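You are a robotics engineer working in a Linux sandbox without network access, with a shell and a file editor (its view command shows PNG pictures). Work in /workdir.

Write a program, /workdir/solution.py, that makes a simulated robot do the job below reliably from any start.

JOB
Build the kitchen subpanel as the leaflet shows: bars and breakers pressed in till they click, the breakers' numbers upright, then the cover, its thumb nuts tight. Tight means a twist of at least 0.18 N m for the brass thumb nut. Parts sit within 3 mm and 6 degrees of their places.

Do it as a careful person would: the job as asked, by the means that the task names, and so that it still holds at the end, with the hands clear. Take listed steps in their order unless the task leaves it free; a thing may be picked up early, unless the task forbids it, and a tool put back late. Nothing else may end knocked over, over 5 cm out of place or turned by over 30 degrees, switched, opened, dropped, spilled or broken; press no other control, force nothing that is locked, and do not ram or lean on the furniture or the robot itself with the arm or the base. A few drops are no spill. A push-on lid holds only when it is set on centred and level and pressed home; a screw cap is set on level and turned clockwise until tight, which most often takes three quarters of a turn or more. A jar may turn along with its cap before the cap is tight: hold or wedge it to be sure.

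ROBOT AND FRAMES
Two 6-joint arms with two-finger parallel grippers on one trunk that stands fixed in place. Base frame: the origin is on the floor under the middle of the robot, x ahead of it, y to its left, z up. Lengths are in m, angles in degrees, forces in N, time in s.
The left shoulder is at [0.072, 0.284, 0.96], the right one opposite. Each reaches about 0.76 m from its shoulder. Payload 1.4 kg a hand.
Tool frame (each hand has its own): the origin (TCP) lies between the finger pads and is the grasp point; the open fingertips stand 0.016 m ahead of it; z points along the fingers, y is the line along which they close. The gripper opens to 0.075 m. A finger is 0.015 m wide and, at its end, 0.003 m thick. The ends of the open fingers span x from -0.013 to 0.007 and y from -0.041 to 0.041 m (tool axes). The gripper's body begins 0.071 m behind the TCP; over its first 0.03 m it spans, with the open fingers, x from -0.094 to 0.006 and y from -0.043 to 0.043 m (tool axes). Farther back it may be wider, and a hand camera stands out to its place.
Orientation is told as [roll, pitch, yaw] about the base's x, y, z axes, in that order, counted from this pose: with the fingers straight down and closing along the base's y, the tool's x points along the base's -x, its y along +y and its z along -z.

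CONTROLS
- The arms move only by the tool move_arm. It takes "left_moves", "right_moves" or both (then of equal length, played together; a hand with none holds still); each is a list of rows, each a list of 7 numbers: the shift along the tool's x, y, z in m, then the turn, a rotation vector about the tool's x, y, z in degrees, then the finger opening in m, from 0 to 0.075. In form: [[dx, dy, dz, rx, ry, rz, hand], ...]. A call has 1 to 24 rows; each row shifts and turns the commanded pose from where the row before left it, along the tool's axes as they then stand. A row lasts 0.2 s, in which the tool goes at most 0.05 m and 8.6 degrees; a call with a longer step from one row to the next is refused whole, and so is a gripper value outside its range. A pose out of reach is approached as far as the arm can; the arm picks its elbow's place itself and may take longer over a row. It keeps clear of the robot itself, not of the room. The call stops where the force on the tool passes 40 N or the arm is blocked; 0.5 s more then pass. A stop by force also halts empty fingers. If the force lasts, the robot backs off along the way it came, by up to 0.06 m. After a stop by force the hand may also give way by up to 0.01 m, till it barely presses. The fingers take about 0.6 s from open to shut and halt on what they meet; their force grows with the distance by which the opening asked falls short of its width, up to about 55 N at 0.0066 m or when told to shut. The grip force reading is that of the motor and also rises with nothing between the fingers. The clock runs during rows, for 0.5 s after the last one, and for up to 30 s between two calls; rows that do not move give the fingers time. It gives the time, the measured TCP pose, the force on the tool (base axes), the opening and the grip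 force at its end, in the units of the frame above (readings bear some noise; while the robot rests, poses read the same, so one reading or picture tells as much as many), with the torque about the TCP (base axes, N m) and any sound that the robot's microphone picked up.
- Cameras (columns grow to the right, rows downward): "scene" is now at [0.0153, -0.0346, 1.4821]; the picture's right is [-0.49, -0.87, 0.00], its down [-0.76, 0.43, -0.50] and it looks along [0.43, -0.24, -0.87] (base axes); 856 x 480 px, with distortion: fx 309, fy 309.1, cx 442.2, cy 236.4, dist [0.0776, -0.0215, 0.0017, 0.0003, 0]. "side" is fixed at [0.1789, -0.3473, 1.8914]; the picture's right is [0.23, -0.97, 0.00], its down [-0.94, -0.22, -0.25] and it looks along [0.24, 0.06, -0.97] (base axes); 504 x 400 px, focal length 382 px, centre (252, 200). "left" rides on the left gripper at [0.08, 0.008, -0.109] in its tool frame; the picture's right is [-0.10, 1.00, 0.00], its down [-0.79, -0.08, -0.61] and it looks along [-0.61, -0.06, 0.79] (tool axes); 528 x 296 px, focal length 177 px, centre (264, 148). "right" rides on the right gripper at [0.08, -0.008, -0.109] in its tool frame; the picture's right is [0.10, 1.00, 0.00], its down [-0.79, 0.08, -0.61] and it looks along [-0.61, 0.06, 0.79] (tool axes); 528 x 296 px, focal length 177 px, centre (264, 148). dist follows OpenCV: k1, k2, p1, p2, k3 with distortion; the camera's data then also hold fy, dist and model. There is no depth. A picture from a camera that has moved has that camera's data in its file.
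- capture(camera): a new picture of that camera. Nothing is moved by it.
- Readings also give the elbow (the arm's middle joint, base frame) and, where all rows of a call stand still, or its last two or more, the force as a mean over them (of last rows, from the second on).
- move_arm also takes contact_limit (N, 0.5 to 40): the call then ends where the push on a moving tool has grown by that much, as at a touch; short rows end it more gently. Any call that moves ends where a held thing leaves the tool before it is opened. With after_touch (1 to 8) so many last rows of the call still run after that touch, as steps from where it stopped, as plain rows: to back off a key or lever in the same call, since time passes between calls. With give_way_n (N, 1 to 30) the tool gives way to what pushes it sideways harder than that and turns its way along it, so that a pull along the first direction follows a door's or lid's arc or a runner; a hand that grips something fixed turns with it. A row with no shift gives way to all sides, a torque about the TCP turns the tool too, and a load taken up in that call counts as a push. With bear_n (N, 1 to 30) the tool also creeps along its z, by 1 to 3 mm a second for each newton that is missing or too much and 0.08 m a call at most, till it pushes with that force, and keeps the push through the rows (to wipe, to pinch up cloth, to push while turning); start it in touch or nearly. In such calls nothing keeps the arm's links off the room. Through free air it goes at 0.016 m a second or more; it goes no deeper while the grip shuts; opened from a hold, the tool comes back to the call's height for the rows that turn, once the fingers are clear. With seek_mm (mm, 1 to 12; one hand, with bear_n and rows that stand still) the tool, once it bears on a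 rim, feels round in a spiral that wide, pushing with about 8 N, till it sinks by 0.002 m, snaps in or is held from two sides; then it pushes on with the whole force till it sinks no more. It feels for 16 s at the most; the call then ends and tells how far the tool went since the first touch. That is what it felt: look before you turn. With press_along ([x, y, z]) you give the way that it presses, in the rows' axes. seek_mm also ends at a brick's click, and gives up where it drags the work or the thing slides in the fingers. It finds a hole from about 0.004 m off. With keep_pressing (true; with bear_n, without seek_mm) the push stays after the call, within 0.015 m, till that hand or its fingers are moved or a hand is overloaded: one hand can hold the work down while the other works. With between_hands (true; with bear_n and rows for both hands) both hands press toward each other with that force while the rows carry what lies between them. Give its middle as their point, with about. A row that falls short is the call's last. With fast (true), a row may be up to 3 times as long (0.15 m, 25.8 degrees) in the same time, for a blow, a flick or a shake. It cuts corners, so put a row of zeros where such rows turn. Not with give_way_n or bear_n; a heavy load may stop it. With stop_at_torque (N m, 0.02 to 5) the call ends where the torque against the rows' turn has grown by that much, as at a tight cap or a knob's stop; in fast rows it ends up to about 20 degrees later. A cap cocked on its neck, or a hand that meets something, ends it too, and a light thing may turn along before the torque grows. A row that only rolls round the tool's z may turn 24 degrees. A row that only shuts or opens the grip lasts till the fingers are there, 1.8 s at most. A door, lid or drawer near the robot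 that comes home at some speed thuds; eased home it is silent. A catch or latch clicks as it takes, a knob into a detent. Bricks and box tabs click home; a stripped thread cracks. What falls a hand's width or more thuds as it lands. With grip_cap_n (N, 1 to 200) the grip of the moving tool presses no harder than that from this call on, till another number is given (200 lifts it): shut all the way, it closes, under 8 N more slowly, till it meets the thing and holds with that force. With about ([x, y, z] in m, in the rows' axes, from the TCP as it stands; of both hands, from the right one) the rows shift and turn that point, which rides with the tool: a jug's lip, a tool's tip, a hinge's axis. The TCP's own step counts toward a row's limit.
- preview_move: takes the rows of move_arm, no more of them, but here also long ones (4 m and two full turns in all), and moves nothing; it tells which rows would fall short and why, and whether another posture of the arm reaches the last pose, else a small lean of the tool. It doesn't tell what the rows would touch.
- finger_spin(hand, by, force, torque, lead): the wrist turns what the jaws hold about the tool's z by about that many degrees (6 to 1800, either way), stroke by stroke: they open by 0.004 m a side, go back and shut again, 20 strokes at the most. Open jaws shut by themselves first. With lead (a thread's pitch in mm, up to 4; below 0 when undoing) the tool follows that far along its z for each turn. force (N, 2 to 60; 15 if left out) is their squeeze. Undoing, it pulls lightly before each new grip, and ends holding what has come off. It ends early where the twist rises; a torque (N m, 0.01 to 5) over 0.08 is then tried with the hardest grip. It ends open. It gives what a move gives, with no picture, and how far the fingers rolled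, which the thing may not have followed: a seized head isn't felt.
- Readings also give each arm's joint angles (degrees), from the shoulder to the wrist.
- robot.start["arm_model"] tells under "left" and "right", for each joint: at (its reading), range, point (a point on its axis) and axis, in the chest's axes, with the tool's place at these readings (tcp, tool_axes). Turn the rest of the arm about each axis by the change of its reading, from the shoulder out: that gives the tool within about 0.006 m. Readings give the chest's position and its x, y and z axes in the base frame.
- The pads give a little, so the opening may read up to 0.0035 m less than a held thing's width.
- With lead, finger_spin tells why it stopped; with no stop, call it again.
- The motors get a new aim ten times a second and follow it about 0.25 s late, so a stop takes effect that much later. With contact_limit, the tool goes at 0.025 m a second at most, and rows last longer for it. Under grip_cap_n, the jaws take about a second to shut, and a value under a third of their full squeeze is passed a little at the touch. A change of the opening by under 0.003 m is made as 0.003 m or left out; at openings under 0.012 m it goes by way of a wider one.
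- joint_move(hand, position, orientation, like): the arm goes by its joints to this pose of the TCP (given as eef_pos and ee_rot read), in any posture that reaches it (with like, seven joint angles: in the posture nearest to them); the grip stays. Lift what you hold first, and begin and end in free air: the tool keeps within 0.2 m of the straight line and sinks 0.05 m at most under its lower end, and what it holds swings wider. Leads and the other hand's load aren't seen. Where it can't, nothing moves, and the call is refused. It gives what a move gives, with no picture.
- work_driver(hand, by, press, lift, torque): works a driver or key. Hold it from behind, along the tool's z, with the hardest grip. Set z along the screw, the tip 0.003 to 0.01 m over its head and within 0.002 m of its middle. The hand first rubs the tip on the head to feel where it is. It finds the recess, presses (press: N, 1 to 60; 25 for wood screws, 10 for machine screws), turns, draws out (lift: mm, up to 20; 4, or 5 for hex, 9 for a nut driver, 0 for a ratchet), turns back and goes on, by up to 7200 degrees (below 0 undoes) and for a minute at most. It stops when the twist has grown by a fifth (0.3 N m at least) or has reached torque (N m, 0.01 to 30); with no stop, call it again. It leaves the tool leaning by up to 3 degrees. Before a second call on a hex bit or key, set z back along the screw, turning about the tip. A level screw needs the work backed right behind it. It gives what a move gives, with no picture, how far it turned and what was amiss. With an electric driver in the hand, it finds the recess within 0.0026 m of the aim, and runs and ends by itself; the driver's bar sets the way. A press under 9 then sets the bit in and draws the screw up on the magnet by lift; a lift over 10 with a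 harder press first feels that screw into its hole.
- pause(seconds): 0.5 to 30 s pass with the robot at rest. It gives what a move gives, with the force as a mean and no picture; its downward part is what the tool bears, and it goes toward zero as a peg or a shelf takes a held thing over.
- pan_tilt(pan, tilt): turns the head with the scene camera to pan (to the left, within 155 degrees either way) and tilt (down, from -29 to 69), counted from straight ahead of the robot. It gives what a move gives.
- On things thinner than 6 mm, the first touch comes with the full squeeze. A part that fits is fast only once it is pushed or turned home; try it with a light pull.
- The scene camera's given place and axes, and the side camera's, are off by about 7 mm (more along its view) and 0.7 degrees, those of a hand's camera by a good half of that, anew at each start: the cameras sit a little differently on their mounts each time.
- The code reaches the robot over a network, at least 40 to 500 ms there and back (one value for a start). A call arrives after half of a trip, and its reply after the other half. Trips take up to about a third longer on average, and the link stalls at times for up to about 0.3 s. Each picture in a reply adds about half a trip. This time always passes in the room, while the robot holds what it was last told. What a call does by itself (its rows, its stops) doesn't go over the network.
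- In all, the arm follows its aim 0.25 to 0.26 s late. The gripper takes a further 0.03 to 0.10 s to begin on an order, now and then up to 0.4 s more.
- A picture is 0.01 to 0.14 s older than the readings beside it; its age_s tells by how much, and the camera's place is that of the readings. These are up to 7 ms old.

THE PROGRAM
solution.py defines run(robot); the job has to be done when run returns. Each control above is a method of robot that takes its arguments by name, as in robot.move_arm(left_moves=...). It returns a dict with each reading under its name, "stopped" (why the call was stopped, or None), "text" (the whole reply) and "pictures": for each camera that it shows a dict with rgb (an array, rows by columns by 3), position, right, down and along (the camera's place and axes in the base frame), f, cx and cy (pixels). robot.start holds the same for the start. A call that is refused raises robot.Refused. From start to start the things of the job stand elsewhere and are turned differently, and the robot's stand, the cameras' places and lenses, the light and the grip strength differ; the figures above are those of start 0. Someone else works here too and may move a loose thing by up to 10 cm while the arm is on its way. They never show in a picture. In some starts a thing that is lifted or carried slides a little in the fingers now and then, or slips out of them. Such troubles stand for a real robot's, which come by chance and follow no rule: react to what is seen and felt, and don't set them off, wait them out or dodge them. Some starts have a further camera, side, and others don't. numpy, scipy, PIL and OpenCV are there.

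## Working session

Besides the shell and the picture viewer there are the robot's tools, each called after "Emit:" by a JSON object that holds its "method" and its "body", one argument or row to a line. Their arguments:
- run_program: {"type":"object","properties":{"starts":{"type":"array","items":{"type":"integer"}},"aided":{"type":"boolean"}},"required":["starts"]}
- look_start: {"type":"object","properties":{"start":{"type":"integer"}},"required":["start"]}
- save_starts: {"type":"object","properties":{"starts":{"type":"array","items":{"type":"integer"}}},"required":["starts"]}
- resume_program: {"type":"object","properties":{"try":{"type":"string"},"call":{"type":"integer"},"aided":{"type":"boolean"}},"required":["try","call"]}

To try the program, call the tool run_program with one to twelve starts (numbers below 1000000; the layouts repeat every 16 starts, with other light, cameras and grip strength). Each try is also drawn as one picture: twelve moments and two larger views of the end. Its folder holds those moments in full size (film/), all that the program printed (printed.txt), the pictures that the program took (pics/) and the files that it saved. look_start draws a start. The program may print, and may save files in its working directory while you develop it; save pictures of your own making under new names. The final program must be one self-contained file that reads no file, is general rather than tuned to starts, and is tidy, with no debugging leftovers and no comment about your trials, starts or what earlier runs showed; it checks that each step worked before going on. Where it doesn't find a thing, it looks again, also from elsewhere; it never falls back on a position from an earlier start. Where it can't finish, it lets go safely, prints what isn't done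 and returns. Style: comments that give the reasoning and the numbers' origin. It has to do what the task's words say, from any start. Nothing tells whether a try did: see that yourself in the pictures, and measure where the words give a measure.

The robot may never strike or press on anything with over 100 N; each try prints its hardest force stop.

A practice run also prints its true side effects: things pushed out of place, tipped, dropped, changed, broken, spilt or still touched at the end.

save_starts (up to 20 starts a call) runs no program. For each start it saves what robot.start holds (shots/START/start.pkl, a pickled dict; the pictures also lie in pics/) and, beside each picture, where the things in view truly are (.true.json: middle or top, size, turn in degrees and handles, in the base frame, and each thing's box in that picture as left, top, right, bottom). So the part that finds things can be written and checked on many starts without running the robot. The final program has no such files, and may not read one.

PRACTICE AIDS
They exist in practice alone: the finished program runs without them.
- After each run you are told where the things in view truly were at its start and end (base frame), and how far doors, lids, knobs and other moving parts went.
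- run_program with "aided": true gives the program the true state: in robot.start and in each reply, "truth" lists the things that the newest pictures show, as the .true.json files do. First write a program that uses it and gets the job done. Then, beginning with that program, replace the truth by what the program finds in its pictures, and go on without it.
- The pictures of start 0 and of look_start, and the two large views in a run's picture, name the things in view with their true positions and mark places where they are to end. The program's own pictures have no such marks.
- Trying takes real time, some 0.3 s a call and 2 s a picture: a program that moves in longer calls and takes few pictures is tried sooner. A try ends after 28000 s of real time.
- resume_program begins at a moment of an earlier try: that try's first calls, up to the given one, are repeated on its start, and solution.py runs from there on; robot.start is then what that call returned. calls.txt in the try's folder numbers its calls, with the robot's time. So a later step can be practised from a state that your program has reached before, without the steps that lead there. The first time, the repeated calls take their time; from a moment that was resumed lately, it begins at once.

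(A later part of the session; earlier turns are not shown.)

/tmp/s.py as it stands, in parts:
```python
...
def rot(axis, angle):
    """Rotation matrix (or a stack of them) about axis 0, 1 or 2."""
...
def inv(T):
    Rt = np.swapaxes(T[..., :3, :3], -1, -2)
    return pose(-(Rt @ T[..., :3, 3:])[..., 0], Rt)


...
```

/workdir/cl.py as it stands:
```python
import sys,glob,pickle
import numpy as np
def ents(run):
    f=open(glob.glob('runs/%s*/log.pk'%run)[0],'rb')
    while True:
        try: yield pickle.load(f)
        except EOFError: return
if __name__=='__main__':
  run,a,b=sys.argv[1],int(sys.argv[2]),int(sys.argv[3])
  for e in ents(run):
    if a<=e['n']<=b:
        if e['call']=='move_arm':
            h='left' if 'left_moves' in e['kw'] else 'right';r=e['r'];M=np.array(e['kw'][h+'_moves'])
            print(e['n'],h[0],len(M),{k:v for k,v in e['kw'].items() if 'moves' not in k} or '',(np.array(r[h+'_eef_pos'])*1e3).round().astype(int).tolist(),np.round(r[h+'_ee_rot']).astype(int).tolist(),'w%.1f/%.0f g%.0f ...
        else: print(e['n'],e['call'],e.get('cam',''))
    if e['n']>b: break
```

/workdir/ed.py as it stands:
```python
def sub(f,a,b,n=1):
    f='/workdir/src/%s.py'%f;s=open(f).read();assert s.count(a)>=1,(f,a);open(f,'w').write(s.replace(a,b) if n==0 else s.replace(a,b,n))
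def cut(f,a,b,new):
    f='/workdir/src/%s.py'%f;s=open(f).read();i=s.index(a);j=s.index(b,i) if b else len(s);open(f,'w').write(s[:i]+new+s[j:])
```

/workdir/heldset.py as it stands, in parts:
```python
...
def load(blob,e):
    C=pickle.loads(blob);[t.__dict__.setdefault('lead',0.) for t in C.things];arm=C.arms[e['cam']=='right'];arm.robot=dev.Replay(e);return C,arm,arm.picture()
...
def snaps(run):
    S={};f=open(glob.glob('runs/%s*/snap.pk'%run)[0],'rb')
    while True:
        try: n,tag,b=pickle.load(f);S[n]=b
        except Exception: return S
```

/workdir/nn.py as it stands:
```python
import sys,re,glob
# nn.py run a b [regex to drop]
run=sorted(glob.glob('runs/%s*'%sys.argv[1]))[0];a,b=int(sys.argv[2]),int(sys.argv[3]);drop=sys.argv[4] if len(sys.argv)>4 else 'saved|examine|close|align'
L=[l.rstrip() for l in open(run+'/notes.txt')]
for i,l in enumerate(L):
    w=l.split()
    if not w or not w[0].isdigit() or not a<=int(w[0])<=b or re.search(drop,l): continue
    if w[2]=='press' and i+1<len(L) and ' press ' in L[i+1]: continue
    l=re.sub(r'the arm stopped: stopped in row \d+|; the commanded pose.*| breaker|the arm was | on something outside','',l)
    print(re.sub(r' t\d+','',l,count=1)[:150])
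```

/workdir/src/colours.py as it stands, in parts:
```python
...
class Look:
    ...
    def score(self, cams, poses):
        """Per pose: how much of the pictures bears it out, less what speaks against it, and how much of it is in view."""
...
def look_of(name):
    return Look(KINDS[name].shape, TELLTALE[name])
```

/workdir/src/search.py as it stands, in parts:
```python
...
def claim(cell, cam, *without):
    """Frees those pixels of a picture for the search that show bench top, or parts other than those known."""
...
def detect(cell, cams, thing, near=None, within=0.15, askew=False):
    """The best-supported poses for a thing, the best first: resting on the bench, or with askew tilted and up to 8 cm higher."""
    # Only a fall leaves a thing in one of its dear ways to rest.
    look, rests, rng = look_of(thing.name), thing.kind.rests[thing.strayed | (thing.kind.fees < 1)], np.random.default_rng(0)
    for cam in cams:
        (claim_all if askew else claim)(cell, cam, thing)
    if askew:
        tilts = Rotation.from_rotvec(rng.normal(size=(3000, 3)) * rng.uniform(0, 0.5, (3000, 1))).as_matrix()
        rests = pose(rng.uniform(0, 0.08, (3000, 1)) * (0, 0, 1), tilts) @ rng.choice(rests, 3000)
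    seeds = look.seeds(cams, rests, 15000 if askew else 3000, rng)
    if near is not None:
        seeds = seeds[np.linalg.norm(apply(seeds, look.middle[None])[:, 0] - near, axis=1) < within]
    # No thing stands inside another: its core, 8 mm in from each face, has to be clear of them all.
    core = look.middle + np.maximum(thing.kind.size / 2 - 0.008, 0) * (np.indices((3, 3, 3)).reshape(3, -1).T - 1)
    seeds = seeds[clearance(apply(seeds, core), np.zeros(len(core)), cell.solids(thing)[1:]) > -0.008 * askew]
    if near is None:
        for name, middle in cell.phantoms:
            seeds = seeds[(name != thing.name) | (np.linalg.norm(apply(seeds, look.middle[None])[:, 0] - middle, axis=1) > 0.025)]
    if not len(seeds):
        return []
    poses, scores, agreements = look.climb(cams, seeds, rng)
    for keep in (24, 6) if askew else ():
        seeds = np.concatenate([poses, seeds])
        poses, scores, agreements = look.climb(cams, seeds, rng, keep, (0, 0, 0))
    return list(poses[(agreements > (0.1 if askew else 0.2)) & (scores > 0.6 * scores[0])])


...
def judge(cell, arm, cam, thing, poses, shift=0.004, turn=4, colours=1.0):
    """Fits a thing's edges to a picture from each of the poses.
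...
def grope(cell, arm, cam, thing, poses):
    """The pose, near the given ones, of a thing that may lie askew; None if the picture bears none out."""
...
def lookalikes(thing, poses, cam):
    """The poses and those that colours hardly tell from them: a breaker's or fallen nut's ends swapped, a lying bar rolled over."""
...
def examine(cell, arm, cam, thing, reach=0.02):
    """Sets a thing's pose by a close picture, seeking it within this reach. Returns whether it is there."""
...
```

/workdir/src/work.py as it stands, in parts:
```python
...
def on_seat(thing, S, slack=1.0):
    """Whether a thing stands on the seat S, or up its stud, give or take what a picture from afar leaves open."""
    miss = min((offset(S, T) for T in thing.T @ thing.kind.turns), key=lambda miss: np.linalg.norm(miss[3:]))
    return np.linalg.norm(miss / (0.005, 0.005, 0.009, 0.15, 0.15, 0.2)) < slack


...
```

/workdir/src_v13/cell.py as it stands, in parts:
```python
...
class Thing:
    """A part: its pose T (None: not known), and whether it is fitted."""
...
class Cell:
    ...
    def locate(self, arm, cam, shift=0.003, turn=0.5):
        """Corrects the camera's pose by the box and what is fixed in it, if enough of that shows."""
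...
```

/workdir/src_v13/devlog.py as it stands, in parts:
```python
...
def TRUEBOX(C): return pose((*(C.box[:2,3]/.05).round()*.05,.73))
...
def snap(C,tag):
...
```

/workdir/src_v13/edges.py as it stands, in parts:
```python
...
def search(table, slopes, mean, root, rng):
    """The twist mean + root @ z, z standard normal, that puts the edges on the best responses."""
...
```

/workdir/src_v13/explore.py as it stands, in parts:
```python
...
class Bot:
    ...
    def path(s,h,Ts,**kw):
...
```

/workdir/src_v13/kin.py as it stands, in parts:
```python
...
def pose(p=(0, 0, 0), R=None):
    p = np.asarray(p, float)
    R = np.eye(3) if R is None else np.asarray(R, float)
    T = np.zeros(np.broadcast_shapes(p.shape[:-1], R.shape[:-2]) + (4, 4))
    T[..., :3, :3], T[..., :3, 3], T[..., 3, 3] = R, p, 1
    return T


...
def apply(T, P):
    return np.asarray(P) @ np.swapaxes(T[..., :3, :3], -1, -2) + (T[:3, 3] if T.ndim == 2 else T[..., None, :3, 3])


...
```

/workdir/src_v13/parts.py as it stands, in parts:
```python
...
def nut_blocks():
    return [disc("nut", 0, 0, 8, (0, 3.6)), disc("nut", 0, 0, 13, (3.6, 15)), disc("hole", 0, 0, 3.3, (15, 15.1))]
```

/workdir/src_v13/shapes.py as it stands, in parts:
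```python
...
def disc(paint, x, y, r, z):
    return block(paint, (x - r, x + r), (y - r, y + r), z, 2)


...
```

```bash
cd /workdir && cat > t5.py <<'E'
from task import *
import search
def cs(run,a,b):
    S=snaps(run);tags={}
    f=open(glob.glob('runs/%s*/snap.pk'%run)[0],'rb')
    while True:
        try: n,tag,_=pickle.load(f);tags[n]=tag
        except EOFError: break
    for e in ents(run):
        if e['n']>b: break
        if e['n']>=a and e['n'] in S and e['call']=='capture' and tags[e['n']]!='watch': yield e['n'],tags[e['n']],S[e['n']],e
def er(C,t,T,e):
    bx=TRUEBOX(C)@inv(C.box);m=apply(bx@T,t.kind.middle);x=min([x for x in e['truth'] if t.name.split()[0] in x['name']],key=lambda x:np.linalg.norm(np.array(x['centre'])-m))
    return 'err %s tilt %.0f/%d at %s'%(fmt((np.array(x['centre'])-m)*1e3,0),np.degrees(np.arccos(T[2,2])),x['tilt'],fmt(np.array(x['centre'])*1e3,0))
if __name__=='__main__':
  for n,tag,blob,e in cs('045_start124',1457,1460):
    C,arm,cam=load(blob,e);t=C.things[tag[1]];C.locate(arm,cam);t.strayed=True
    print(n,examine(C,arm,cam,t),er(C,t,t.T,e))
  search.note=lambda *a,**k:print(a[2],end=' ')
  for n,tag,blob,e in cs('045_start114',875,1035):
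    C,arm,cam=load(blob,e);t=C.things[tag[1]];C.locate(arm,cam);t0=time.time();print(n,tag[0],'elev %.0f'%np.degrees(np.arcsin((cam.T[2,3]-t.middle[2])/np.linalg.norm(cam.T[:3,3]-t.middle))),end=' ')
    claim(C,cam,t);T=grope(C,arm,cam,t,[t.T]);print(T is not None and er(C,t,T,e),'%.0fs'%(time.time()-t0))
E
python t5.py
```

```text
examine thumb nut [0.41 0.71 0.60 0.43] [0.51 0.46 0.48 0.51] [461] 1 True [0 -4 15 -159 84 0] lead 0.06
1459 True err [-1 4 5] tilt 180/90 at [373 119 743]
876 press elev 47 1.08 err [-1 -0 2] tilt 8/7 at [559 63 783] 5s
893 press elev 46 1.02 err [-1 -1 1] tilt 8/7 at [559 63 783] 5s
910 press elev 47 1.06 err [-2 -1 1] tilt 8/7 at [561 63 783] 5s
922 close elev 44 1.04 err [0 0 0] tilt 8/8 at [565 63 783] 4s
935 press elev 45 1.04 err [-2 -1 1] tilt 8/7 at [562 63 783] 4s
938 close elev 52 0.92 err [-0 0 0] tilt 8/7 at [562 63 783] 4s
941 press elev 45 1.04 err [-2 1 1] tilt 9/7 at [562 63 783] 4s
958 press elev 46 1.04 err [-2 -1 1] tilt 9/8 at [564 63 783] 5s
971 press elev 46 1.02 err [-2 0 1] tilt 8/8 at [564 63 783] 5s
986 press elev 46 1.03 err [-3 -0 1] tilt 9/8 at [564 63 783] 5s
1003 close elev 36 1.00 err [-1 0 0] tilt 8/8 at [564 63 783] 4s
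1031 close elev 44 1.02 err [-0 0 0] tilt 7/8 at [564 63 783] 4s
```

```bash
cd /workdir && grep -n "def foremost" -A12 src/colours.py; python - <<'E'
import cv2,sys
sys.path[:0]=['.']
from cl import ents
import numpy as np
ims=[]
for e in ents('045_start124'):
    if e['n'] in (1442,1452,1459): ims.append(e['pic']['rgb'])
    if e['n']>1459: break
out=np.hstack([cv2.resize(im[20:170,190:340,::-1],None,fx=3,fy=3,interpolation=cv2.INTER_CUBIC) for im in ims])
cv2.imwrite('v/a.png',out)
E
```

```text
60:def foremost(poses, scores, count, apart):
61-    """The poses with the highest scores, leaving out those nearer than apart (m) and 30 degrees to a better one."""
62-    best, scores = [], scores.copy()
63-    while len(best) < count and np.isfinite(scores.max()):
64-        best.append(poses[scores.argmax()])
65-        scores[(np.abs(poses - best[-1])[:, :3] < (0.5, 0.5, 0.5, apart)).all((1, 2))] = -np.inf
66-    return np.array(best)
67-
68-
69-class Look:
70-    """What a shape looks like from each of 218 directions: points spread evenly over its outline, with their paints.
71-
72-    The first MARKS of them lie on its telltale paint."""
```

View /workdir/v/a.png

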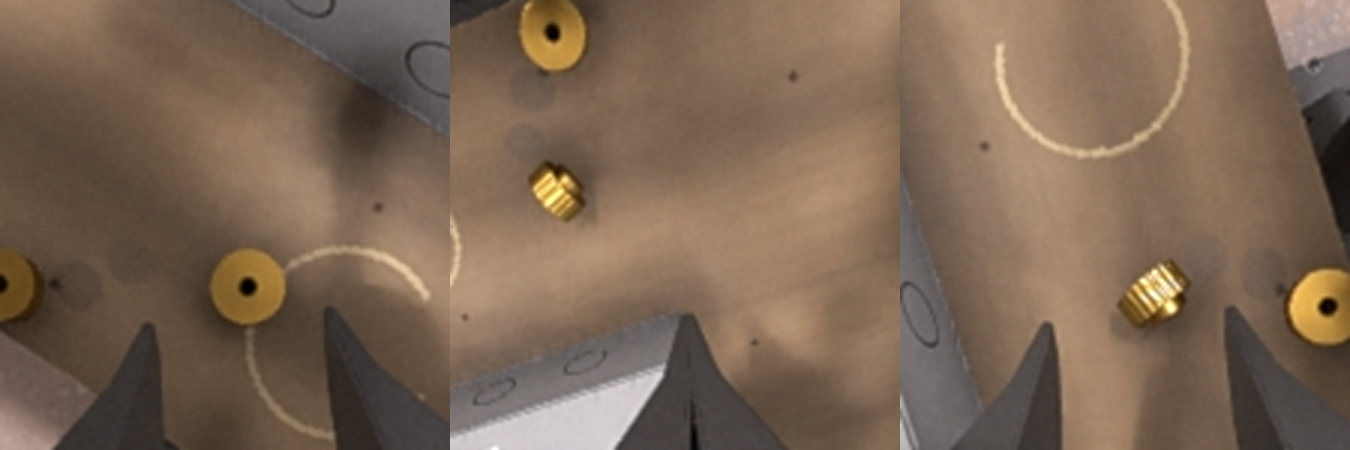

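```bash
cd /workdir && python - <<'E'
from ed import *
sub('search','''    if near is not None:
        seeds = seeds[np.linalg.norm''','''    if "nut" in thing.name:
        # How a flat nut is turned makes no odds; this way its many turns don't crowd out the other ways to lie.
        flat = np.abs(seeds[:, 2, 2]) > 0.999
        seeds[flat, :3, :3] = rot(1, np.pi * (seeds[flat, 2, 2] < 0))
    if near is not None:
        seeds = seeds[np.linalg.norm''')
E
cat > t6.py <<'E'
from t5 import *
for n,tag,blob,e in list(cs('045_start124',1457,1460))+list(cs('045_start124',1440,1443)):
    C,arm,cam=load(blob,e);t=C.things[tag[1]];C.locate(arm,cam);t.strayed=True
    P=detect(C,[cam],t,t.middle,0.03);sc,sh=look_of(t.name).score([cam],np.array(P))
    F,m,b=judge(C,arm,cam,t,P)
    for k,T in enumerate(F): print(n,'score %.2f agr %.2f'%(sc[k],sc[k]/sh[k]),'gain %.2f share %.2f'%(C.last_judge[0][k],C.last_judge[2][k]),'merit %.2f'%m[k],er(C,t,T,e),fmt(T[:3,2]))
    print(examine(C,arm,cam,t),er(C,t,t.T,e))
E
python t6.py; grep -n "COLOURS" -B3 -A22 src/colours.py | sed -n 1,62p
```

```text
1459 score 0.90 agr 0.63 gain 0.60 share 0.45 merit 1.03 err [-1 5 5] tilt nan/90 at [373 119 743] [0.0 -0.0 -1.0]
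1459 score 0.84 agr 0.85 gain 1.30 share 0.74 merit 1.69 err [0 0 0] tilt 90/90 at [373 119 743] [0.3 -0.9 0.0]
1459 score 0.78 agr 0.79 gain 1.32 share 0.70 merit 1.64 err [0 0 0] tilt 90/90 at [373 119 743] [0.4 -0.9 0.0]
1459 score 0.76 agr 0.55 gain 0.32 share 0.42 merit 0.74 err [2 -3 6] tilt 0/90 at [373 119 743] [0.0 0.0 1.0]
1459 score 0.75 agr 0.76 gain 0.96 share 0.56 merit 1.24 err [-1 4 0] tilt 90/90 at [373 119 743] [-0.4 0.9 0.0]
1459 score 0.72 agr 0.73 gain 0.99 share 0.60 merit 1.32 err [-1 4 0] tilt 90/90 at [373 119 743] [-0.3 0.9 0.0]
examine thumb nut [0.41 0.60 1.30 0.32 0.60 1.01] [0.51 0.45 0.74 0.42 0.48 0.60] [348] 2 True [-9 -10 13 -26 87 26] lead 0.25
True err [0 0 0] tilt 90/90 at [373 119 743]
1442 score 1.24 agr 0.86 gain 1.73 share 0.58 merit 2.23 err [-1 -1 0] tilt 180/0 at [364 65 738] [0.0 0.0 -1.0]
1442 score 1.14 agr 0.81 gain 1.58 share 0.95 merit 2.53 err [-1 -1 1] tilt 0/0 at [364 65 738] [0.0 0.0 1.0]
1442 score 1.01 agr 0.78 gain 1.59 share 0.30 merit 1.49 err [-4 -3 -5] tilt 90/0 at [364 65 738] [-0.8 -0.6 0.0]
1442 score 0.86 agr 0.86 gain 1.15 share 0.22 merit 1.00 err [-3 7 -5] tilt 90/0 at [364 65 738] [-0.3 1.0 0.0]
1442 score 0.85 agr 0.86 gain 1.60 share 0.37 merit 1.53 err [2 4 -5] tilt 90/0 at [364 65 738] [0.4 0.9 0.0]
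1442 score 0.85 agr 0.85 gain 1.54 share 0.35 merit 1.46 err [5 1 -5] tilt 90/0 at [364 65 738] [1.0 0.3 0.0]
examine thumb nut [1.58 1.73 1.58 1.59 1.15 0.89 1.36] [0.95 0.58 0.95 0.30 0.22 0.18 0.30] [501] 2 True [-5 2 0 0 0 169] lead 0.25
True err [-1 -1 1] tilt 0/0 at [364 65 738]
9-def bench_colour(pixels):
10-    """The bench's colour among pixels of it and of parts: in any light it is the warmest that covers much."""
11-    if len(pixels) < 300:
12:        return COLOURS[0, 0]
13-    warmth = tints(pixels) @ (0, 1, 1)
14-    return np.median(pixels[np.abs(warmth - np.percentile(warmth, 75, method="lower")) < 0.13], 0)
15-
16-
17-def likeness(seen, colour, brightness, grain, fading):
18-    """How likely these tints are for a colour. Shade and glare change brightness and a tint's strength, but hardly which it is."""
19-    mean = tints(colour)
20-    tint = mean * (0, 1, 1)
21-    spread = np.diag([brightness] + [grain + 0.05 * np.linalg.norm(tint)] * 2) ** 2 + fading ** 2 * np.outer(tint, tint)
22-    z = (seen - mean) @ np.linalg.cholesky(np.linalg.inv(spread)).astype(np.float32)
23-    q = 1 / (1 + np.einsum("...k,...k", z, z) / 5)
24-    return (q * q) * (q * q) / np.float32(np.linalg.det(spread) ** 0.5)
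25-
26-
27-def weigh_colours(cam, bench):
28-    """Gives the camera its odds: per pixel, for each paint on top and on a side, from -100 (surely not) to 100 (just so)."""
29:    picture = tints(cv2.GaussianBlur(cam.image, (0, 0), 0.6)) - tints(bench) + tints(COLOURS[0, 0])
30-    cam.odds = np.zeros((cam.h, cam.w, 2 * len(PAINTS)), np.int8)
31-    for seen, odds in zip(np.array_split(picture, 8), np.array_split(cam.odds, 8)):
32:        likes = np.stack([likeness(seen, *args) for top, side in COLOURS for args in ((top, 0.25, 0.025, 0.2), (side, 0.35, 0.05, 0.25))], -1)
33:        likes[..., 0] = likeness(seen, COLOURS[0, 0], 0.3, 0.015, 0.08)
34-        # Brass that mirrors a lamp is too bright for the camera, and pales.
35-        likes[..., 2 * PAINTS.index("brass")] += likeness(seen, (260, 255, 175), 0.2, 0.05, 0.4)
36-        # Tin mirrors what is round it: its top comes in any grey, its sides in a paler tint of the bench.
37-        tin = 2 * PAINTS.index("tin")
38-        likes[..., tin:tin + 2] += likeness(seen, (118, 115, 113), 0.4, 0.03, 0.2)[..., None]
39:        likes[..., tin + 1] += likeness(seen, COLOURS[tin // 2, 1], 0.28, 0.012, 0.12)
40-        # A nut's polished top is as often dark as its side is bright.
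41-        likes[..., -2:] = 0.75 * likes[..., 2 * PAINTS.index("brass"):][..., :2].sum(2, keepdims=True)
42-        usual = 0.4 * likes[..., :1] + 0.6 * likes.mean(2, keepdims=True)
43-        odds[:] = 100 * (likes - usual) / (likes + usual)
44-
45-
46-def cover_up(mask, cam, solids):
47-    """Marks the pixels that the solids, given as (blocks, pose), cover."""
48-    corners = np.indices((2, 2, 2)).reshape(3, -1).T
49-    for blocks, T in solids:
50-        for lo, hi, *_ in blocks:
51-            # Long blocks go in pieces, since the lens bends their outline and a part of them may lie behind the camera.
52-            cuts = ((hi - lo) / 0.16).astype(int) + 1
53-            cells = np.indices(cuts).reshape(3, -1).T[:, None] + corners
54-            Q = apply(inv(cam.T) @ T, lo + cells * (hi - lo) / cuts)
55-            for uv in cam.pixels(Q[Q[..., 2].max(1) > 0.02]).clip(-8000, 8000):
56-                cv2.fillConvexPoly(mask, cv2.convexHull((uv * 4).astype(np.int32)), 1, shift=2)
57-    return mask
58-
59-
60-def foremost(poses, scores, count, apart):
61-    """The poses with the highest scores, leaving out those nearer than apart (m) and 30 degrees to a better one."""/workdir/t5.py:14: RuntimeWarning: invalid value encountered in arccos
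  return 'err %s tilt %.0f/%d at %s'%(fmt((np.array(x['centre'])-m)*1e3,0),np.degrees(np.arccos(T[2,2])),x['tilt'],fmt(np.array(x['centre'])*1e3,0))
```

```bash
cd /workdir && python - <<'E'
from ed import *
sub('parts','''disc("hole", 0, 0, 3.3, (15, 15.1))]''','''*[disc("hole", 0, 0, 3.3, (z, z + 0.1)) for z in (-0.1, 15)]]''')
E
cat > t7.py <<'E'
from t5 import *
import warnings;warnings.simplefilter('ignore')
out=[]
for run in sys.argv[1:]:
  for n,tag,blob,e in cs('045_start'+run,0,1500):
    if tag[0]!='press': continue
    C,arm,cam=load(blob,e);t=C.things[tag[1]]
    if 'breaker' not in t.name: continue
    C.locate(arm,cam);claim(C,cam,t);S=t.T
    starts=list(lookalikes(t,[S],cam))+[S@pose((x,0,0.003)) for x in (0.009,-0.009)]
    F,m,b=judge(C,arm,cam,t,starts,0.002,2)
    m2=C.last_judge[0]*.25+C.last_judge[2]
    bx=TRUEBOX(C)@inv(C.box);mid=apply(bx@S,t.kind.middle);x=min([x for x in e['truth'] if t.name.split()[0] in x['name']],key=lambda x:np.linalg.norm(np.array(x['centre'])-mid));d=(np.array(x['centre'])-mid)*1e3
    out.append((run,n,m,m2,d))
    k=m.argmax()
    if k or abs(d[0])>2.5 or m[0]-m[2:].max()<.1: print(run,n,t.name[:3],'true',fmt(d,0),'m',fmt(m,2),'m2',fmt(m2,2),'best x %.0f'%(six(inv(S)@F[k])[0]),'on %s'%on_seat(Thing(t.name,F[k]),S,1.3),flush=True)
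print(len(out),'median margin %.2f'%np.median([o[2][0]-o[2][2:].max() for o in out]))
E
(python t7.py 112 114 115 116 119 > o1.txt &  python t7.py 120 121 122 123 124 125 > o2.txt; wait); cat o1.txt o2.txt
```

```text
112 385 gre true [0 -0 2] m [1.80 1.39 1.73 1.81] m2 [1.08 0.84 1.01 1.08] best x -1 on True
112 513 red true [0 1 2] m [1.60 1.41 1.40 1.55] m2 [1.00 0.87 0.88 0.87] best x 1 on True
112 587 red true [0 0 2] m [1.52 1.34 1.33 1.46] m2 [0.97 0.85 0.85 0.87] best x 1 on True
112 681 red true [0 1 2] m [1.95 1.71 1.76 1.94] m2 [1.13 0.96 0.99 1.06] best x 0 on True
112 728 blu true [0 1 2] m [1.34 1.19 1.15 1.30] m2 [0.89 0.79 0.76 0.80] best x 0 on True
112 812 blu true [0 -1 2] m [1.28 1.13 0.97 1.38] m2 [0.81 0.72 0.60 0.82] best x -5 on False
112 875 whi true [0 0 2] m [1.56 1.31 1.53 1.51] m2 [0.99 0.87 1.01 0.87] best x 1 on True
112 965 whi true [0 -0 2] m [1.06 0.96 0.96 1.03] m2 [0.84 0.79 0.80 0.80] best x 1 on True
114 287 gre true [0 -0 2] m [1.81 1.50 1.81 1.80] m2 [1.05 0.88 1.07 1.03] best x 2 on True
114 448 red true [0 -0 2] m [1.68 1.54 1.63 1.51] m2 [1.02 0.94 1.04 0.84] best x 1 on True
114 585 red true [0 0 2] m [1.68 1.49 1.61 1.57] m2 [0.99 0.86 1.00 0.85] best x 1 on True
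114 794 blu true [0 -1 2] m [1.67 1.50 1.65 1.56] m2 [0.98 0.88 0.99 0.83] best x 1 on True
114 876 whi true [9 -1 5] m [1.39 1.00 1.42 0.71] m2 [0.86 0.70 0.88 0.50] best x 10 on False
114 893 whi true [9 -1 5] m [1.39 0.97 1.39 0.61] m2 [0.87 0.66 0.85 0.42] best x -1 on True
114 910 whi true [11 -1 5] m [1.40 0.98 1.39 0.39] m2 [0.90 0.70 0.87 0.35] best x -2 on True
114 935 whi true [12 -1 5] m [0.71 0.74 1.35 0.54] m2 [0.50 0.60 0.86 0.50] best x 9 on False
114 941 whi true [12 -1 5] m [1.28 0.68 1.30 0.38] m2 [0.81 0.56 0.83 0.36] best x 9 on False
114 958 whi true [14 -1 5] m [0.92 0.69 1.29 0.38] m2 [0.61 0.57 0.82 0.35] best x 10 on False
114 971 whi true [14 -1 5] m [1.27 0.72 1.31 0.39] m2 [0.81 0.59 0.85 0.36] best x 10 on False
114 986 whi true [14 -1 5] m [0.93 0.74 1.33 0.43] m2 [0.63 0.61 0.85 0.39] best x 10 on False
114 1091 whi true [0 -1 2] m [1.62 1.37 1.53 1.47] m2 [1.02 0.86 0.97 0.88] best x 2 on True
114 1160 whi true [0 -0 2] m [1.50 1.23 1.53 1.41] m2 [0.93 0.77 0.98 0.81] best x 3 on True
115 590 gre true [0 1 2] m [1.64 1.33 1.53 1.61] m2 [0.94 0.77 0.90 0.88] best x 1 on True
115 601 gre true [0 -0 -0] m [1.68 1.38 1.55 1.64] m2 [0.97 0.82 0.91 0.91] best x 1 on True
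115 672 red true [0 -0 2] m [1.54 1.39 1.48 1.44] m2 [0.89 0.78 0.89 0.78] best x 1 on True
115 757 red true [0 -0 2] m [1.65 1.50 1.54 1.58] m2 [0.97 0.87 0.96 0.86] best x 0 on True
115 845 red true [0 0 2] m [1.63 1.42 1.41 1.55] m2 [0.94 0.78 0.79 0.80] best x 1 on True
115 1001 blu true [0 0 2] m [1.61 1.45 1.48 1.57] m2 [0.94 0.84 0.88 0.88] best x 1 on True
115 1014 red true [0 1 2] m [1.52 1.33 1.45 1.42] m2 [0.91 0.76 0.88 0.79] best x 0 on True
115 1110 blu true [0 0 2] m [1.58 1.43 1.47 1.58] m2 [0.90 0.80 0.85 0.85] best x 1 on True
115 1222 blu true [0 0 2] m [1.56 1.37 1.38 1.48] m2 [0.92 0.80 0.79 0.80] best x 0 on True
115 1285 whi true [0 1 2] m [1.40 1.17 1.29 1.34] m2 [0.84 0.70 0.80 0.76] best x 1 on True
115 1359 whi true [0 -0 2] m [1.37 1.17 1.25 1.31] m2 [0.83 0.73 0.76 0.74] best x 0 on True
116 392 gre true [0 -0 2] m [1.91 1.52 1.81 1.90] m2 [1.11 0.90 1.05 1.10] best x 0 on True
116 402 gre true [0 -0 2] m [1.89 1.51 1.75 1.90] m2 [1.12 0.90 1.02 1.12] best x -1 on True
116 479 red true [0 -0 2] m [1.49 1.30 1.45 1.38] m2 [0.93 0.78 0.94 0.81] best x 1 on True
116 559 red true [0 -0 2] m [1.79 1.61 1.69 1.73] m2 [1.08 0.97 1.05 0.99] best x 1 on True
116 694 blu true [-0 0 2] m [1.60 1.43 1.52 1.51] m2 [0.96 0.83 0.93 0.85] best x 1 on True
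116 797 blu true [0 -1 2] m [1.85 1.63 1.68 1.76] m2 [1.10 0.96 0.99 0.99] best x 0 on True
116 950 whi true [0 1 2] m [1.62 1.39 1.56 1.51] m2 [0.98 0.83 0.98 0.87] best x 2 on True
119 804 gre true [0 -0 2] m [-0.06 -0.12 -0.01 0.10] m2 [0.12 0.12 0.14 0.19] best x -6 on True
119 813 gre true [0 -0 2] m [1.80 1.41 1.67 1.78] m2 [1.07 0.83 0.98 1.05] best x 1 on True
50 median margin 0.04
122 366 gre true [0 -0 2] m [1.88 1.50 1.82 1.86] m2 [1.11 0.89 1.07 1.08] best x 1 on True
122 474 red true [0 -0 2] m [-0.25 -0.44 -0.20 -0.23] m2 [0.16 0.01 0.10 0.17] best x 10 on False
122 485 red true [0 -0 2] m [1.42 1.27 1.37 1.35] m2 [0.89 0.78 0.90 0.73] best x 2 on True
122 605 red true [0 -0 2] m [1.83 1.63 1.77 1.75] m2 [1.10 0.97 1.12 0.99] best x 1 on True
122 622 red true [0 -0 2] m [1.84 1.61 1.72 1.75] m2 [1.13 0.97 1.08 1.00] best x 1 on True
122 747 red true [0 0 2] m [1.85 1.63 1.71 1.77] m2 [1.12 0.98 1.05 0.99] best x 2 on True
122 825 blu true [0 0 2] m [1.70 1.50 1.55 1.62] m2 [1.00 0.87 0.92 0.92] best x 0 on True
122 835 blu true [0 0 2] m [1.79 1.60 1.67 1.76] m2 [1.05 0.92 0.98 1.00] best x 1 on True
122 915 blu true [0 0 2] m [1.81 1.59 1.78 1.75] m2 [1.07 0.94 1.06 0.98] best x 1 on True
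122 1142 whi true [0 -0 2] m [1.50 1.26 1.43 1.51] m2 [0.95 0.83 0.92 0.94] best x -2 on True
123 697 gre true [0 -0 2] m [1.82 1.52 1.67 1.81] m2 [1.06 0.91 0.99 1.05] best x 0 on True
123 866 red true [0 -0 2] m [1.69 1.54 1.59 1.64] m2 [1.03 0.93 0.99 0.96] best x 1 on True
123 950 red true [0 0 2] m [1.78 1.64 1.76 1.73] m2 [1.05 0.97 1.07 1.01] best x 0 on True
123 1118 blu true [0 1 2] m [1.81 1.60 1.72 1.73] m2 [1.09 0.95 1.06 1.00] best x 1 on True
123 1192 blu true [0 0 2] m [1.57 1.39 1.44 1.50] m2 [0.98 0.86 0.90 0.87] best x 1 on True
123 1267 whi true [0 -1 2] m [1.59 1.35 1.56 1.48] m2 [1.01 0.87 1.03 0.91] best x 1 on True
123 1342 whi true [0 -0 2] m [1.55 1.25 1.41 1.47] m2 [1.01 0.82 0.92 0.91] best x 1 on True
124 708 gre true [0 -0 2] m [1.82 1.52 1.82 1.75] m2 [1.05 0.90 1.06 0.97] best x 2 on True
124 717 gre true [0 -0 2] m [1.79 1.46 1.69 1.73] m2 [1.04 0.86 0.97 0.96] best x 1 on True
124 779 red true [0 -0 2] m [1.62 1.42 1.51 1.63] m2 [1.00 0.87 0.93 1.00] best x -2 on True
124 865 red true [0 -0 2] m [1.71 1.62 1.62 1.67] m2 [1.01 0.97 0.99 0.94] best x 0 on True
124 946 red true [0 0 2] m [1.59 1.41 1.50 1.56] m2 [0.89 0.75 0.88 0.81] best x 0 on True
124 1030 blu true [0 0 2] m [1.65 1.45 1.64 1.54] m2 [1.03 0.90 1.05 0.93] best x 1 on True
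124 1204 blu true [0 0 2] m [1.61 1.45 1.45 1.57] m2 [0.91 0.81 0.84 0.83] best x 1 on True
124 1297 whi true [0 -1 2] m [1.58 1.32 1.56 1.45] m2 [1.00 0.84 1.02 0.88] best x 1 on True
124 1379 whi true [0 -0 2] m [1.43 1.21 1.31 1.36] m2 [0.87 0.75 0.82 0.76] best x 1 on True
125 453 gre true [0 -0 2] m [1.93 1.56 1.88 1.95] m2 [1.14 0.94 1.09 1.14] best x -1 on True
125 563 red true [0 -0 2] m [1.71 1.45 1.53 1.62] m2 [1.08 0.92 0.94 0.97] best x 0 on True
125 772 red true [-0 0 2] m [1.77 1.60 1.70 1.69] m2 [1.06 0.95 1.06 0.94] best x 1 on True
125 974 blu true [-0 -1 2] m [1.65 1.43 1.53 1.63] m2 [0.96 0.80 0.91 0.92] best x 0 on True
125 1056 whi true [-0 -0 2] m [1.77 1.50 1.69 1.59] m2 [1.10 0.95 1.05 0.92] best x 1 on True
125 1160 whi true [10 -0 5] m [1.34 0.98 1.40 0.58] m2 [0.87 0.75 0.94 0.51] best x 10 on False
125 1173 whi true [22 -0 6] m [0.59 0.74 1.10 0.64] m2 [0.50 0.64 0.78 0.56] best x 10 on False
42 median margin 0.05
```

```bash
cd /workdir && python nn.py 045_start125 1110 1162 'saved' | cut -c1-150; python cl.py 045_start125 1148 1160 | cut -c1-120; cat q3.py | head -20; python nn.py 045_start114 852 877 'saved' | cut -c1-150
```

```text
1110 down [1.3 -1.1 2.0 0.4 -0.5 -0.3] [1.4 -1.5 1.4 0.1 -0.4 -0.0] [2.3 -2.4 2.1 -0.1 -0.5 -0.1]
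1112 next white 4.4 0.0
1112 plan white U[404 -80]-ly30/30-U
1118 examine white [0.87 0.69] [0.87 0.75] [2463] 0 True [1 1 0 0 0 0] lead 0.25
1118 close  35 0.76 [-0.2 0.4 -1.3] [0.0 0.2 -0.1]
1122 gripped [-0.0 -0.9 2.5 0.3 -0.2 -0.1] w 23.9 of 24.6, open 45 [0 0 16]
1123 carry to 0 3.6
1126 watch [14.5 -16.0 68.4 -3.5 -5.3 -1.0] held 0.60 [1.7 -0.2 0.2 -0.3 0.6 -0.1]  1652 0.85 T[0.7 -0.2 0.3]
1130 watch [1.6 1.9 -2.4 0.1 -1.3 0.4] held 0.65 [1.9 -0.2 0.0 -0.0 1.4 -0.1]  1910 0.85 T[-0.0 0.3 -0.3]
1132 watch [0.2 -0.5 0.4 -0.5 -1.5 -0.4] held 0.65 [2.0 -0.2 0.3 -0.1 1.8 -0.1]  1916 0.85 T[-0.6 0.3 -0.0]
1134 edge down [0.9 -1.6 0.7 -0.7 -1.6 -1.0]
1135 edge across [0.7 2.3 0.1 0.0 -0.5 0.3]
1136 between [-1.0 2.4 -8.6 0.4 0.4 0.0]
1137 watch [-3.8 -0.2 25.9 -1.3 2.2 -0.1] held 0.68 [1.4 -0.2 0.5 -0.5 -0.1 0.1]  2052 0.82 T[1.3 0.4 -0.3]
1142 watch [-2.3 0.5 3.9 -0.1 0.1 -0.4] held 0.67 [1.4 -0.2 0.4 -0.1 -0.1 -0.2]  1984 0.81 T[1.0 -0.7 -0.4]
1148 watch [2.8 0.3 -0.3 -0.0 -0.6 -0.5] held 0.65 [1.5 -0.1 0.5 -0.1 0.3 -0.1]  1896 0.81 T[1.3 -0.4 -0.2]
1154 watch [-0.2 0.4 2.8 0.0 -0.0 -0.5] held 0.66 [1.5 -0.1 0.4 0.0 0.3 -0.2]  1931 0.79 T[1.0 -0.5 -0.3]
1157 fingertip cost 5.2 [-11 0 61] -5
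1160 seated [-1.8 -1.2 0.5 -0.8 6.9 -0.3] [0.76 0.34] [0.68 0.66] True left lean 28 T[7.6 0.6 4.3]
1148 capture left
1149 l 6  [552, 10, 836] [-1, -30, -2] w23.9/0 g52 F [-5, 2, -3]  
1150 l 2  [552, 10, 841] [-1, -30, -2] w23.9/0 g53 F [-4, 2, -2]  
1151 l 2  [553, 10, 831] [-1, -31, -2] w23.9/0 g52 F [7, -4, -1]  
1152 l 1  [553, 10, 830] [-1, -31, -2] w23.9/0 g52 F [5, -4, -2]  
1153 l 2  [552, 10, 830] [-1, -31, -2] w23.9/0 g52 F [-2, 0, 0]  
1154 capture left
1155 l 1  [552, 10, 830] [-1, -31, -2] w23.9/0 g52 F [-4, 2, -2]  
1156 l 1  [552, 10, 830] [-1, -31, -2] w38.9/39 g0 F [-3, 2, -2]  
1157 l 5  [539, 9, 884] [-2, -31, -2] w38.9/39 g0 F [4, -2, -1]  
1158 l 1  [537, 10, 883] [-2, -31, -1] w17.9/18 g0 F [2, -1, -1]  
1159 l 2  [538, 6, 850] [-2, -31, -6] w17.9/18 g0 F [-2, 2, 2]  
1160 capture left
import sys
from cl import *
# q3.py run name x y a b : truth of the named thing nearest (x,y) mm at captures a..b
run,name,x,y,a,b=sys.argv[1:3]+list(map(float,sys.argv[3:7]));prev=None
for e in ents(run):
    if a<=e['n']<=b and e.get('truth'):
        c=[t for t in e['truth'] if name in t['name'] and 'centre' in t]
        if c:
            t=min(c,key=lambda t:np.hypot(t['centre'][0]*1e3-x,t['centre'][1]*1e3-y));s='%s yaw %.0f tilt %s z %s'%([round(v*1e3) for v in t['centre']],t['yaw'],t['tilt'],[round(v*1e3) for v in t['foot_top_z']])
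            if s!=prev: print(e['n'],s)
            prev=s
    if e['n']>b: break
855 watch [-2.0 -0.1 -2.9 -0.2 -0.0 0.2] held 0.63 [1.6 -0.0 -0.0 -0.2 1.1 0.5]  2091 0.85 T[-0.5 -0.5 0.2]
858 watch [-1.9 0.5 -1.8 0.0 0.5 0.0] held 0.62 [1.4 -0.0 0.0 -0.2 0.4 0.5]  2063 0.86 T[0.1 -0.0 0.0]
860 watch [1.1 0.2 -0.8 -0.1 -1.1 -0.0] held 0.65 [1.7 -0.0 0.2 -0.3 1.6 0.5]  2024 0.86 T[-1.0 -0.8 0.1]
862 edge down [2.7 0.1 1.0 -0.1 -1.5 -0.3]
863 edge across [3.4 1.3 1.2 0.2 -0.2 -0.2]
864 between [-0.5 1.9 -1.1 -0.0 0.5 0.4]
865 watch [-3.2 0.5 32.6 -1.1 2.3 -0.2] held 0.59 [1.1 -0.1 0.4 -0.3 -0.3 0.3]  2469 0.80 T[0.6 -0.7 -0.1]
870 watch [-0.5 0.4 2.3 -0.7 0.1 0.0] held 0.59 [1.0 -0.1 0.6 -0.4 -0.6 0.4]  2460 0.76 T[1.3 -0.3 0.2]
873 fingertip cost 4.8 [-11 0 61] 0
876 seated [-1.3 -0.3 0.4 0.1 5.5 -1.2] [0.83 0.47] [0.65 0.58] True left lean 24 T[6.9 -0.1 4.3]
```

```bash
cd /workdir && cat > brel.py <<'E'
from t5 import *
import re
rows=[]
for run in sorted(glob.glob('runs/04[2-5]_*')):
    if not os.path.exists(run+'/notes.txt'): continue
    L=open(run+'/notes.txt').read().split('\n');lastw=None;btw=False;ev=[]
    for l in L:
        p=l.split(' ',3)
        if len(p)<4: continue
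        if p[2]=='plan': btw=False;nm=p[3].split()[0];lastw=None
        if p[2]=='between': btw=True
        if p[2]=='watch': lastw=(int(p[0]),p[3])
        if p[2]=='seated' and lastw and nm in('red','blue','white','green'): ev.append((nm,btw,lastw,int(p[0]),p[3]));lastw=None
    want={n for e in ev for n in (e[2][0],e[3])};tr={e['n']:e['truth'] for e in ents(os.path.basename(run)) if e['n'] in want and e.get('truth')}
    for nm,btw,(n0,w),n1,s in ev:
        if n0 not in tr or n1 not in tr: continue
        def get(n):
            c=[t for t in tr[n] if nm in t['name'] and t['centre'][2]>.7795 and t['centre'][2]<.83]
            return c
        a=get(n0)
        if not a: continue
        a=max(a,key=lambda t:t['centre'][2]);c=[t for t in tr[n1] if nm in t['name']];b=min(c,key=lambda t:abs(t['centre'][1]-a['centre'][1])+abs(t['centre'][0]-a['centre'][0]))
        bx=round(a['centre'][0]/.05)*.05;m=re.findall(r'-?\d+\.\d',w)
        rows.append((btw,nm,run[5:8]+run[14:],n0,(a['centre'][0]-bx)*1e3,(a['centre'][2]-.78)*1e3,a['tilt'],float(m[0]),float(m[4]),(b['centre'][0]-bx)*1e3,(b['centre'][2]-.78)*1e3,b['tilt']))
pickle.dump(rows,open('data/brel.pk','wb'))
for btw in (1,0):
    R=[r for r in rows if r[0]==btw];X=np.array([r[4:] for r in R]);print('between',btw,len(R),'true x %.1f+-%.1f'%(X[:,0].mean(),X[:,0].std()),'true - miss %.1f+-%.1f'%((X[:,0]-X[:,3]).mean(),(X[:,0]-X[:,3]).std()))
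    if btw: print(' '.join('%.0f/%.0f%s'%(r[4],r[5],'!'*(abs(r[9])>2)) for r in sorted(R,key=lambda r:r[4])))
    else: print(np.unique(X[:,0].round(),return_counts=True),np.percentile(X[:,1],[10,50,90]))
    for r in R:
        if abs(r[9])>2 or r[10]>2: print('  ',r[1:4],'x %.0f h %.0f tilt %d miss %.1f pitch %.1f -> x %.0f h %.0f tilt %d'%r[4:])
E
python brel.py; cat > t8.py <<'E'
from t5 import *
for run,a in (('045_start125',1160),('045_start114',876)):
  for n,tag,blob,e in cs(run,a,a):
    C,arm,cam=load(blob,e);t=C.things[tag[1]];C.locate(arm,cam);S=t.T;claim(C,cam,t);T=grope(C,arm,cam,t,[t.T]);print(fmt(six(inv(S)@T)),er(C,t,T,e))
E
python t8.py
```

```text
between 1 24 true x 0.5+-1.5 true - miss 0.5+-1.0
-2/13 -2/12 -2/15 -1/16 -1/7 0/13 0/13 0/12 0/12 0/11 0/12 0/14 0/11 0/8 1/11 1/13 1/13 1/15 2/10 2/14 2/14! 2/15! 3/11 4/10
   ('white', '045114', 870) x 2 h 14 tilt 1 miss -0.5 pitch 0.1 -> x 9 h 3 tilt 7
   ('white', '045125', 1154) x 2 h 15 tilt 0 miss -0.2 pitch -0.0 -> x 10 h 3 tilt 7
between 0 78 true x 0.3+-1.2 true - miss 0.0+-1.0
(array([-3., -2., -1.,  0.,  1.,  2.,  3.]), array([ 2,  4, 10, 24, 26, 11,  1])) [ 0. 10. 13.]
grope white breaker 1.05 True [17 -89 18 1 -8 0] 
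[17.0 0.4 3.6 0.6 -8.1 0.3] err [-2 -0 1] tilt 8/7 at [560 11 783]
grope white breaker 1.08 True [15 63 17 -0 -8 -0] 
[14.7 -0.7 3.3 -0.3 -7.7 -0.2] err [-1 -0 2] tilt 8/7 at [559 63 783]
```

```bash
cd /workdir && sed -i 's/\[S@pose((x,0,0.003)) for x in (0.009,-0.009)\]/[S@pose((0.015*s,0,0.0035),rot(1,-0.14*s)) for s in (1,-1)]/; s/if k or abs(d\[0\])>2.5 or m\[0\]-m\[2:\].max()<.1:/if k or abs(d[0])>2.5 or m[0]-m[2:].max()<.06:/' t7.py; (python t7.py 112 114 115 116 119 > o1.txt &  python t7.py 120 121 122 123 124 125 > o2.txt; wait); cat o1.txt o2.txt | cut -c1-130
```

```text
112 812 blu true [0 -1 2] m [1.24 1.09 0.93 1.18] m2 [0.81 0.73 0.62 0.70] best x 0 on True
114 876 whi true [9 -1 5] m [1.38 0.99 1.59 1.18] m2 [0.86 0.70 1.08 0.72] best x 15 on False
114 893 whi true [9 -1 5] m [1.38 0.96 1.52 1.25] m2 [0.87 0.66 1.02 0.75] best x 15 on False
114 910 whi true [11 -1 5] m [1.39 0.97 1.52 1.13] m2 [0.90 0.70 1.03 0.68] best x 17 on False
114 935 whi true [12 -1 5] m [0.69 0.74 1.44 0.54] m2 [0.50 0.60 0.97 0.51] best x 17 on False
114 941 whi true [12 -1 5] m [1.27 0.68 1.44 1.09] m2 [0.81 0.57 0.99 0.67] best x 17 on False
114 958 whi true [14 -1 5] m [0.91 0.69 1.44 0.40] m2 [0.61 0.56 0.97 0.34] best x 18 on False
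114 971 whi true [14 -1 5] m [1.26 0.72 1.39 0.38] m2 [0.81 0.60 0.95 0.34] best x 18 on False
114 986 whi true [14 -1 5] m [0.92 0.73 1.41 0.45] m2 [0.63 0.61 0.94 0.41] best x 18 on False
119 804 gre true [0 -0 2] m [-0.03 -0.09 0.06 0.10] m2 [0.12 0.12 0.15 0.19] best x -16 on False
50 median margin 0.23
122 474 red true [0 -0 2] m [-0.24 -0.43 -0.30 -0.25] m2 [0.16 0.01 0.02 0.17] best x 1 on False
125 1160 whi true [10 -0 5] m [1.37 0.98 1.47 1.36] m2 [0.87 0.75 1.03 0.82] best x 16 on False
125 1173 whi true [22 -0 6] m [0.58 0.73 1.12 0.66] m2 [0.50 0.64 0.82 0.57] best x 18 on False
42 median margin 0.25
```

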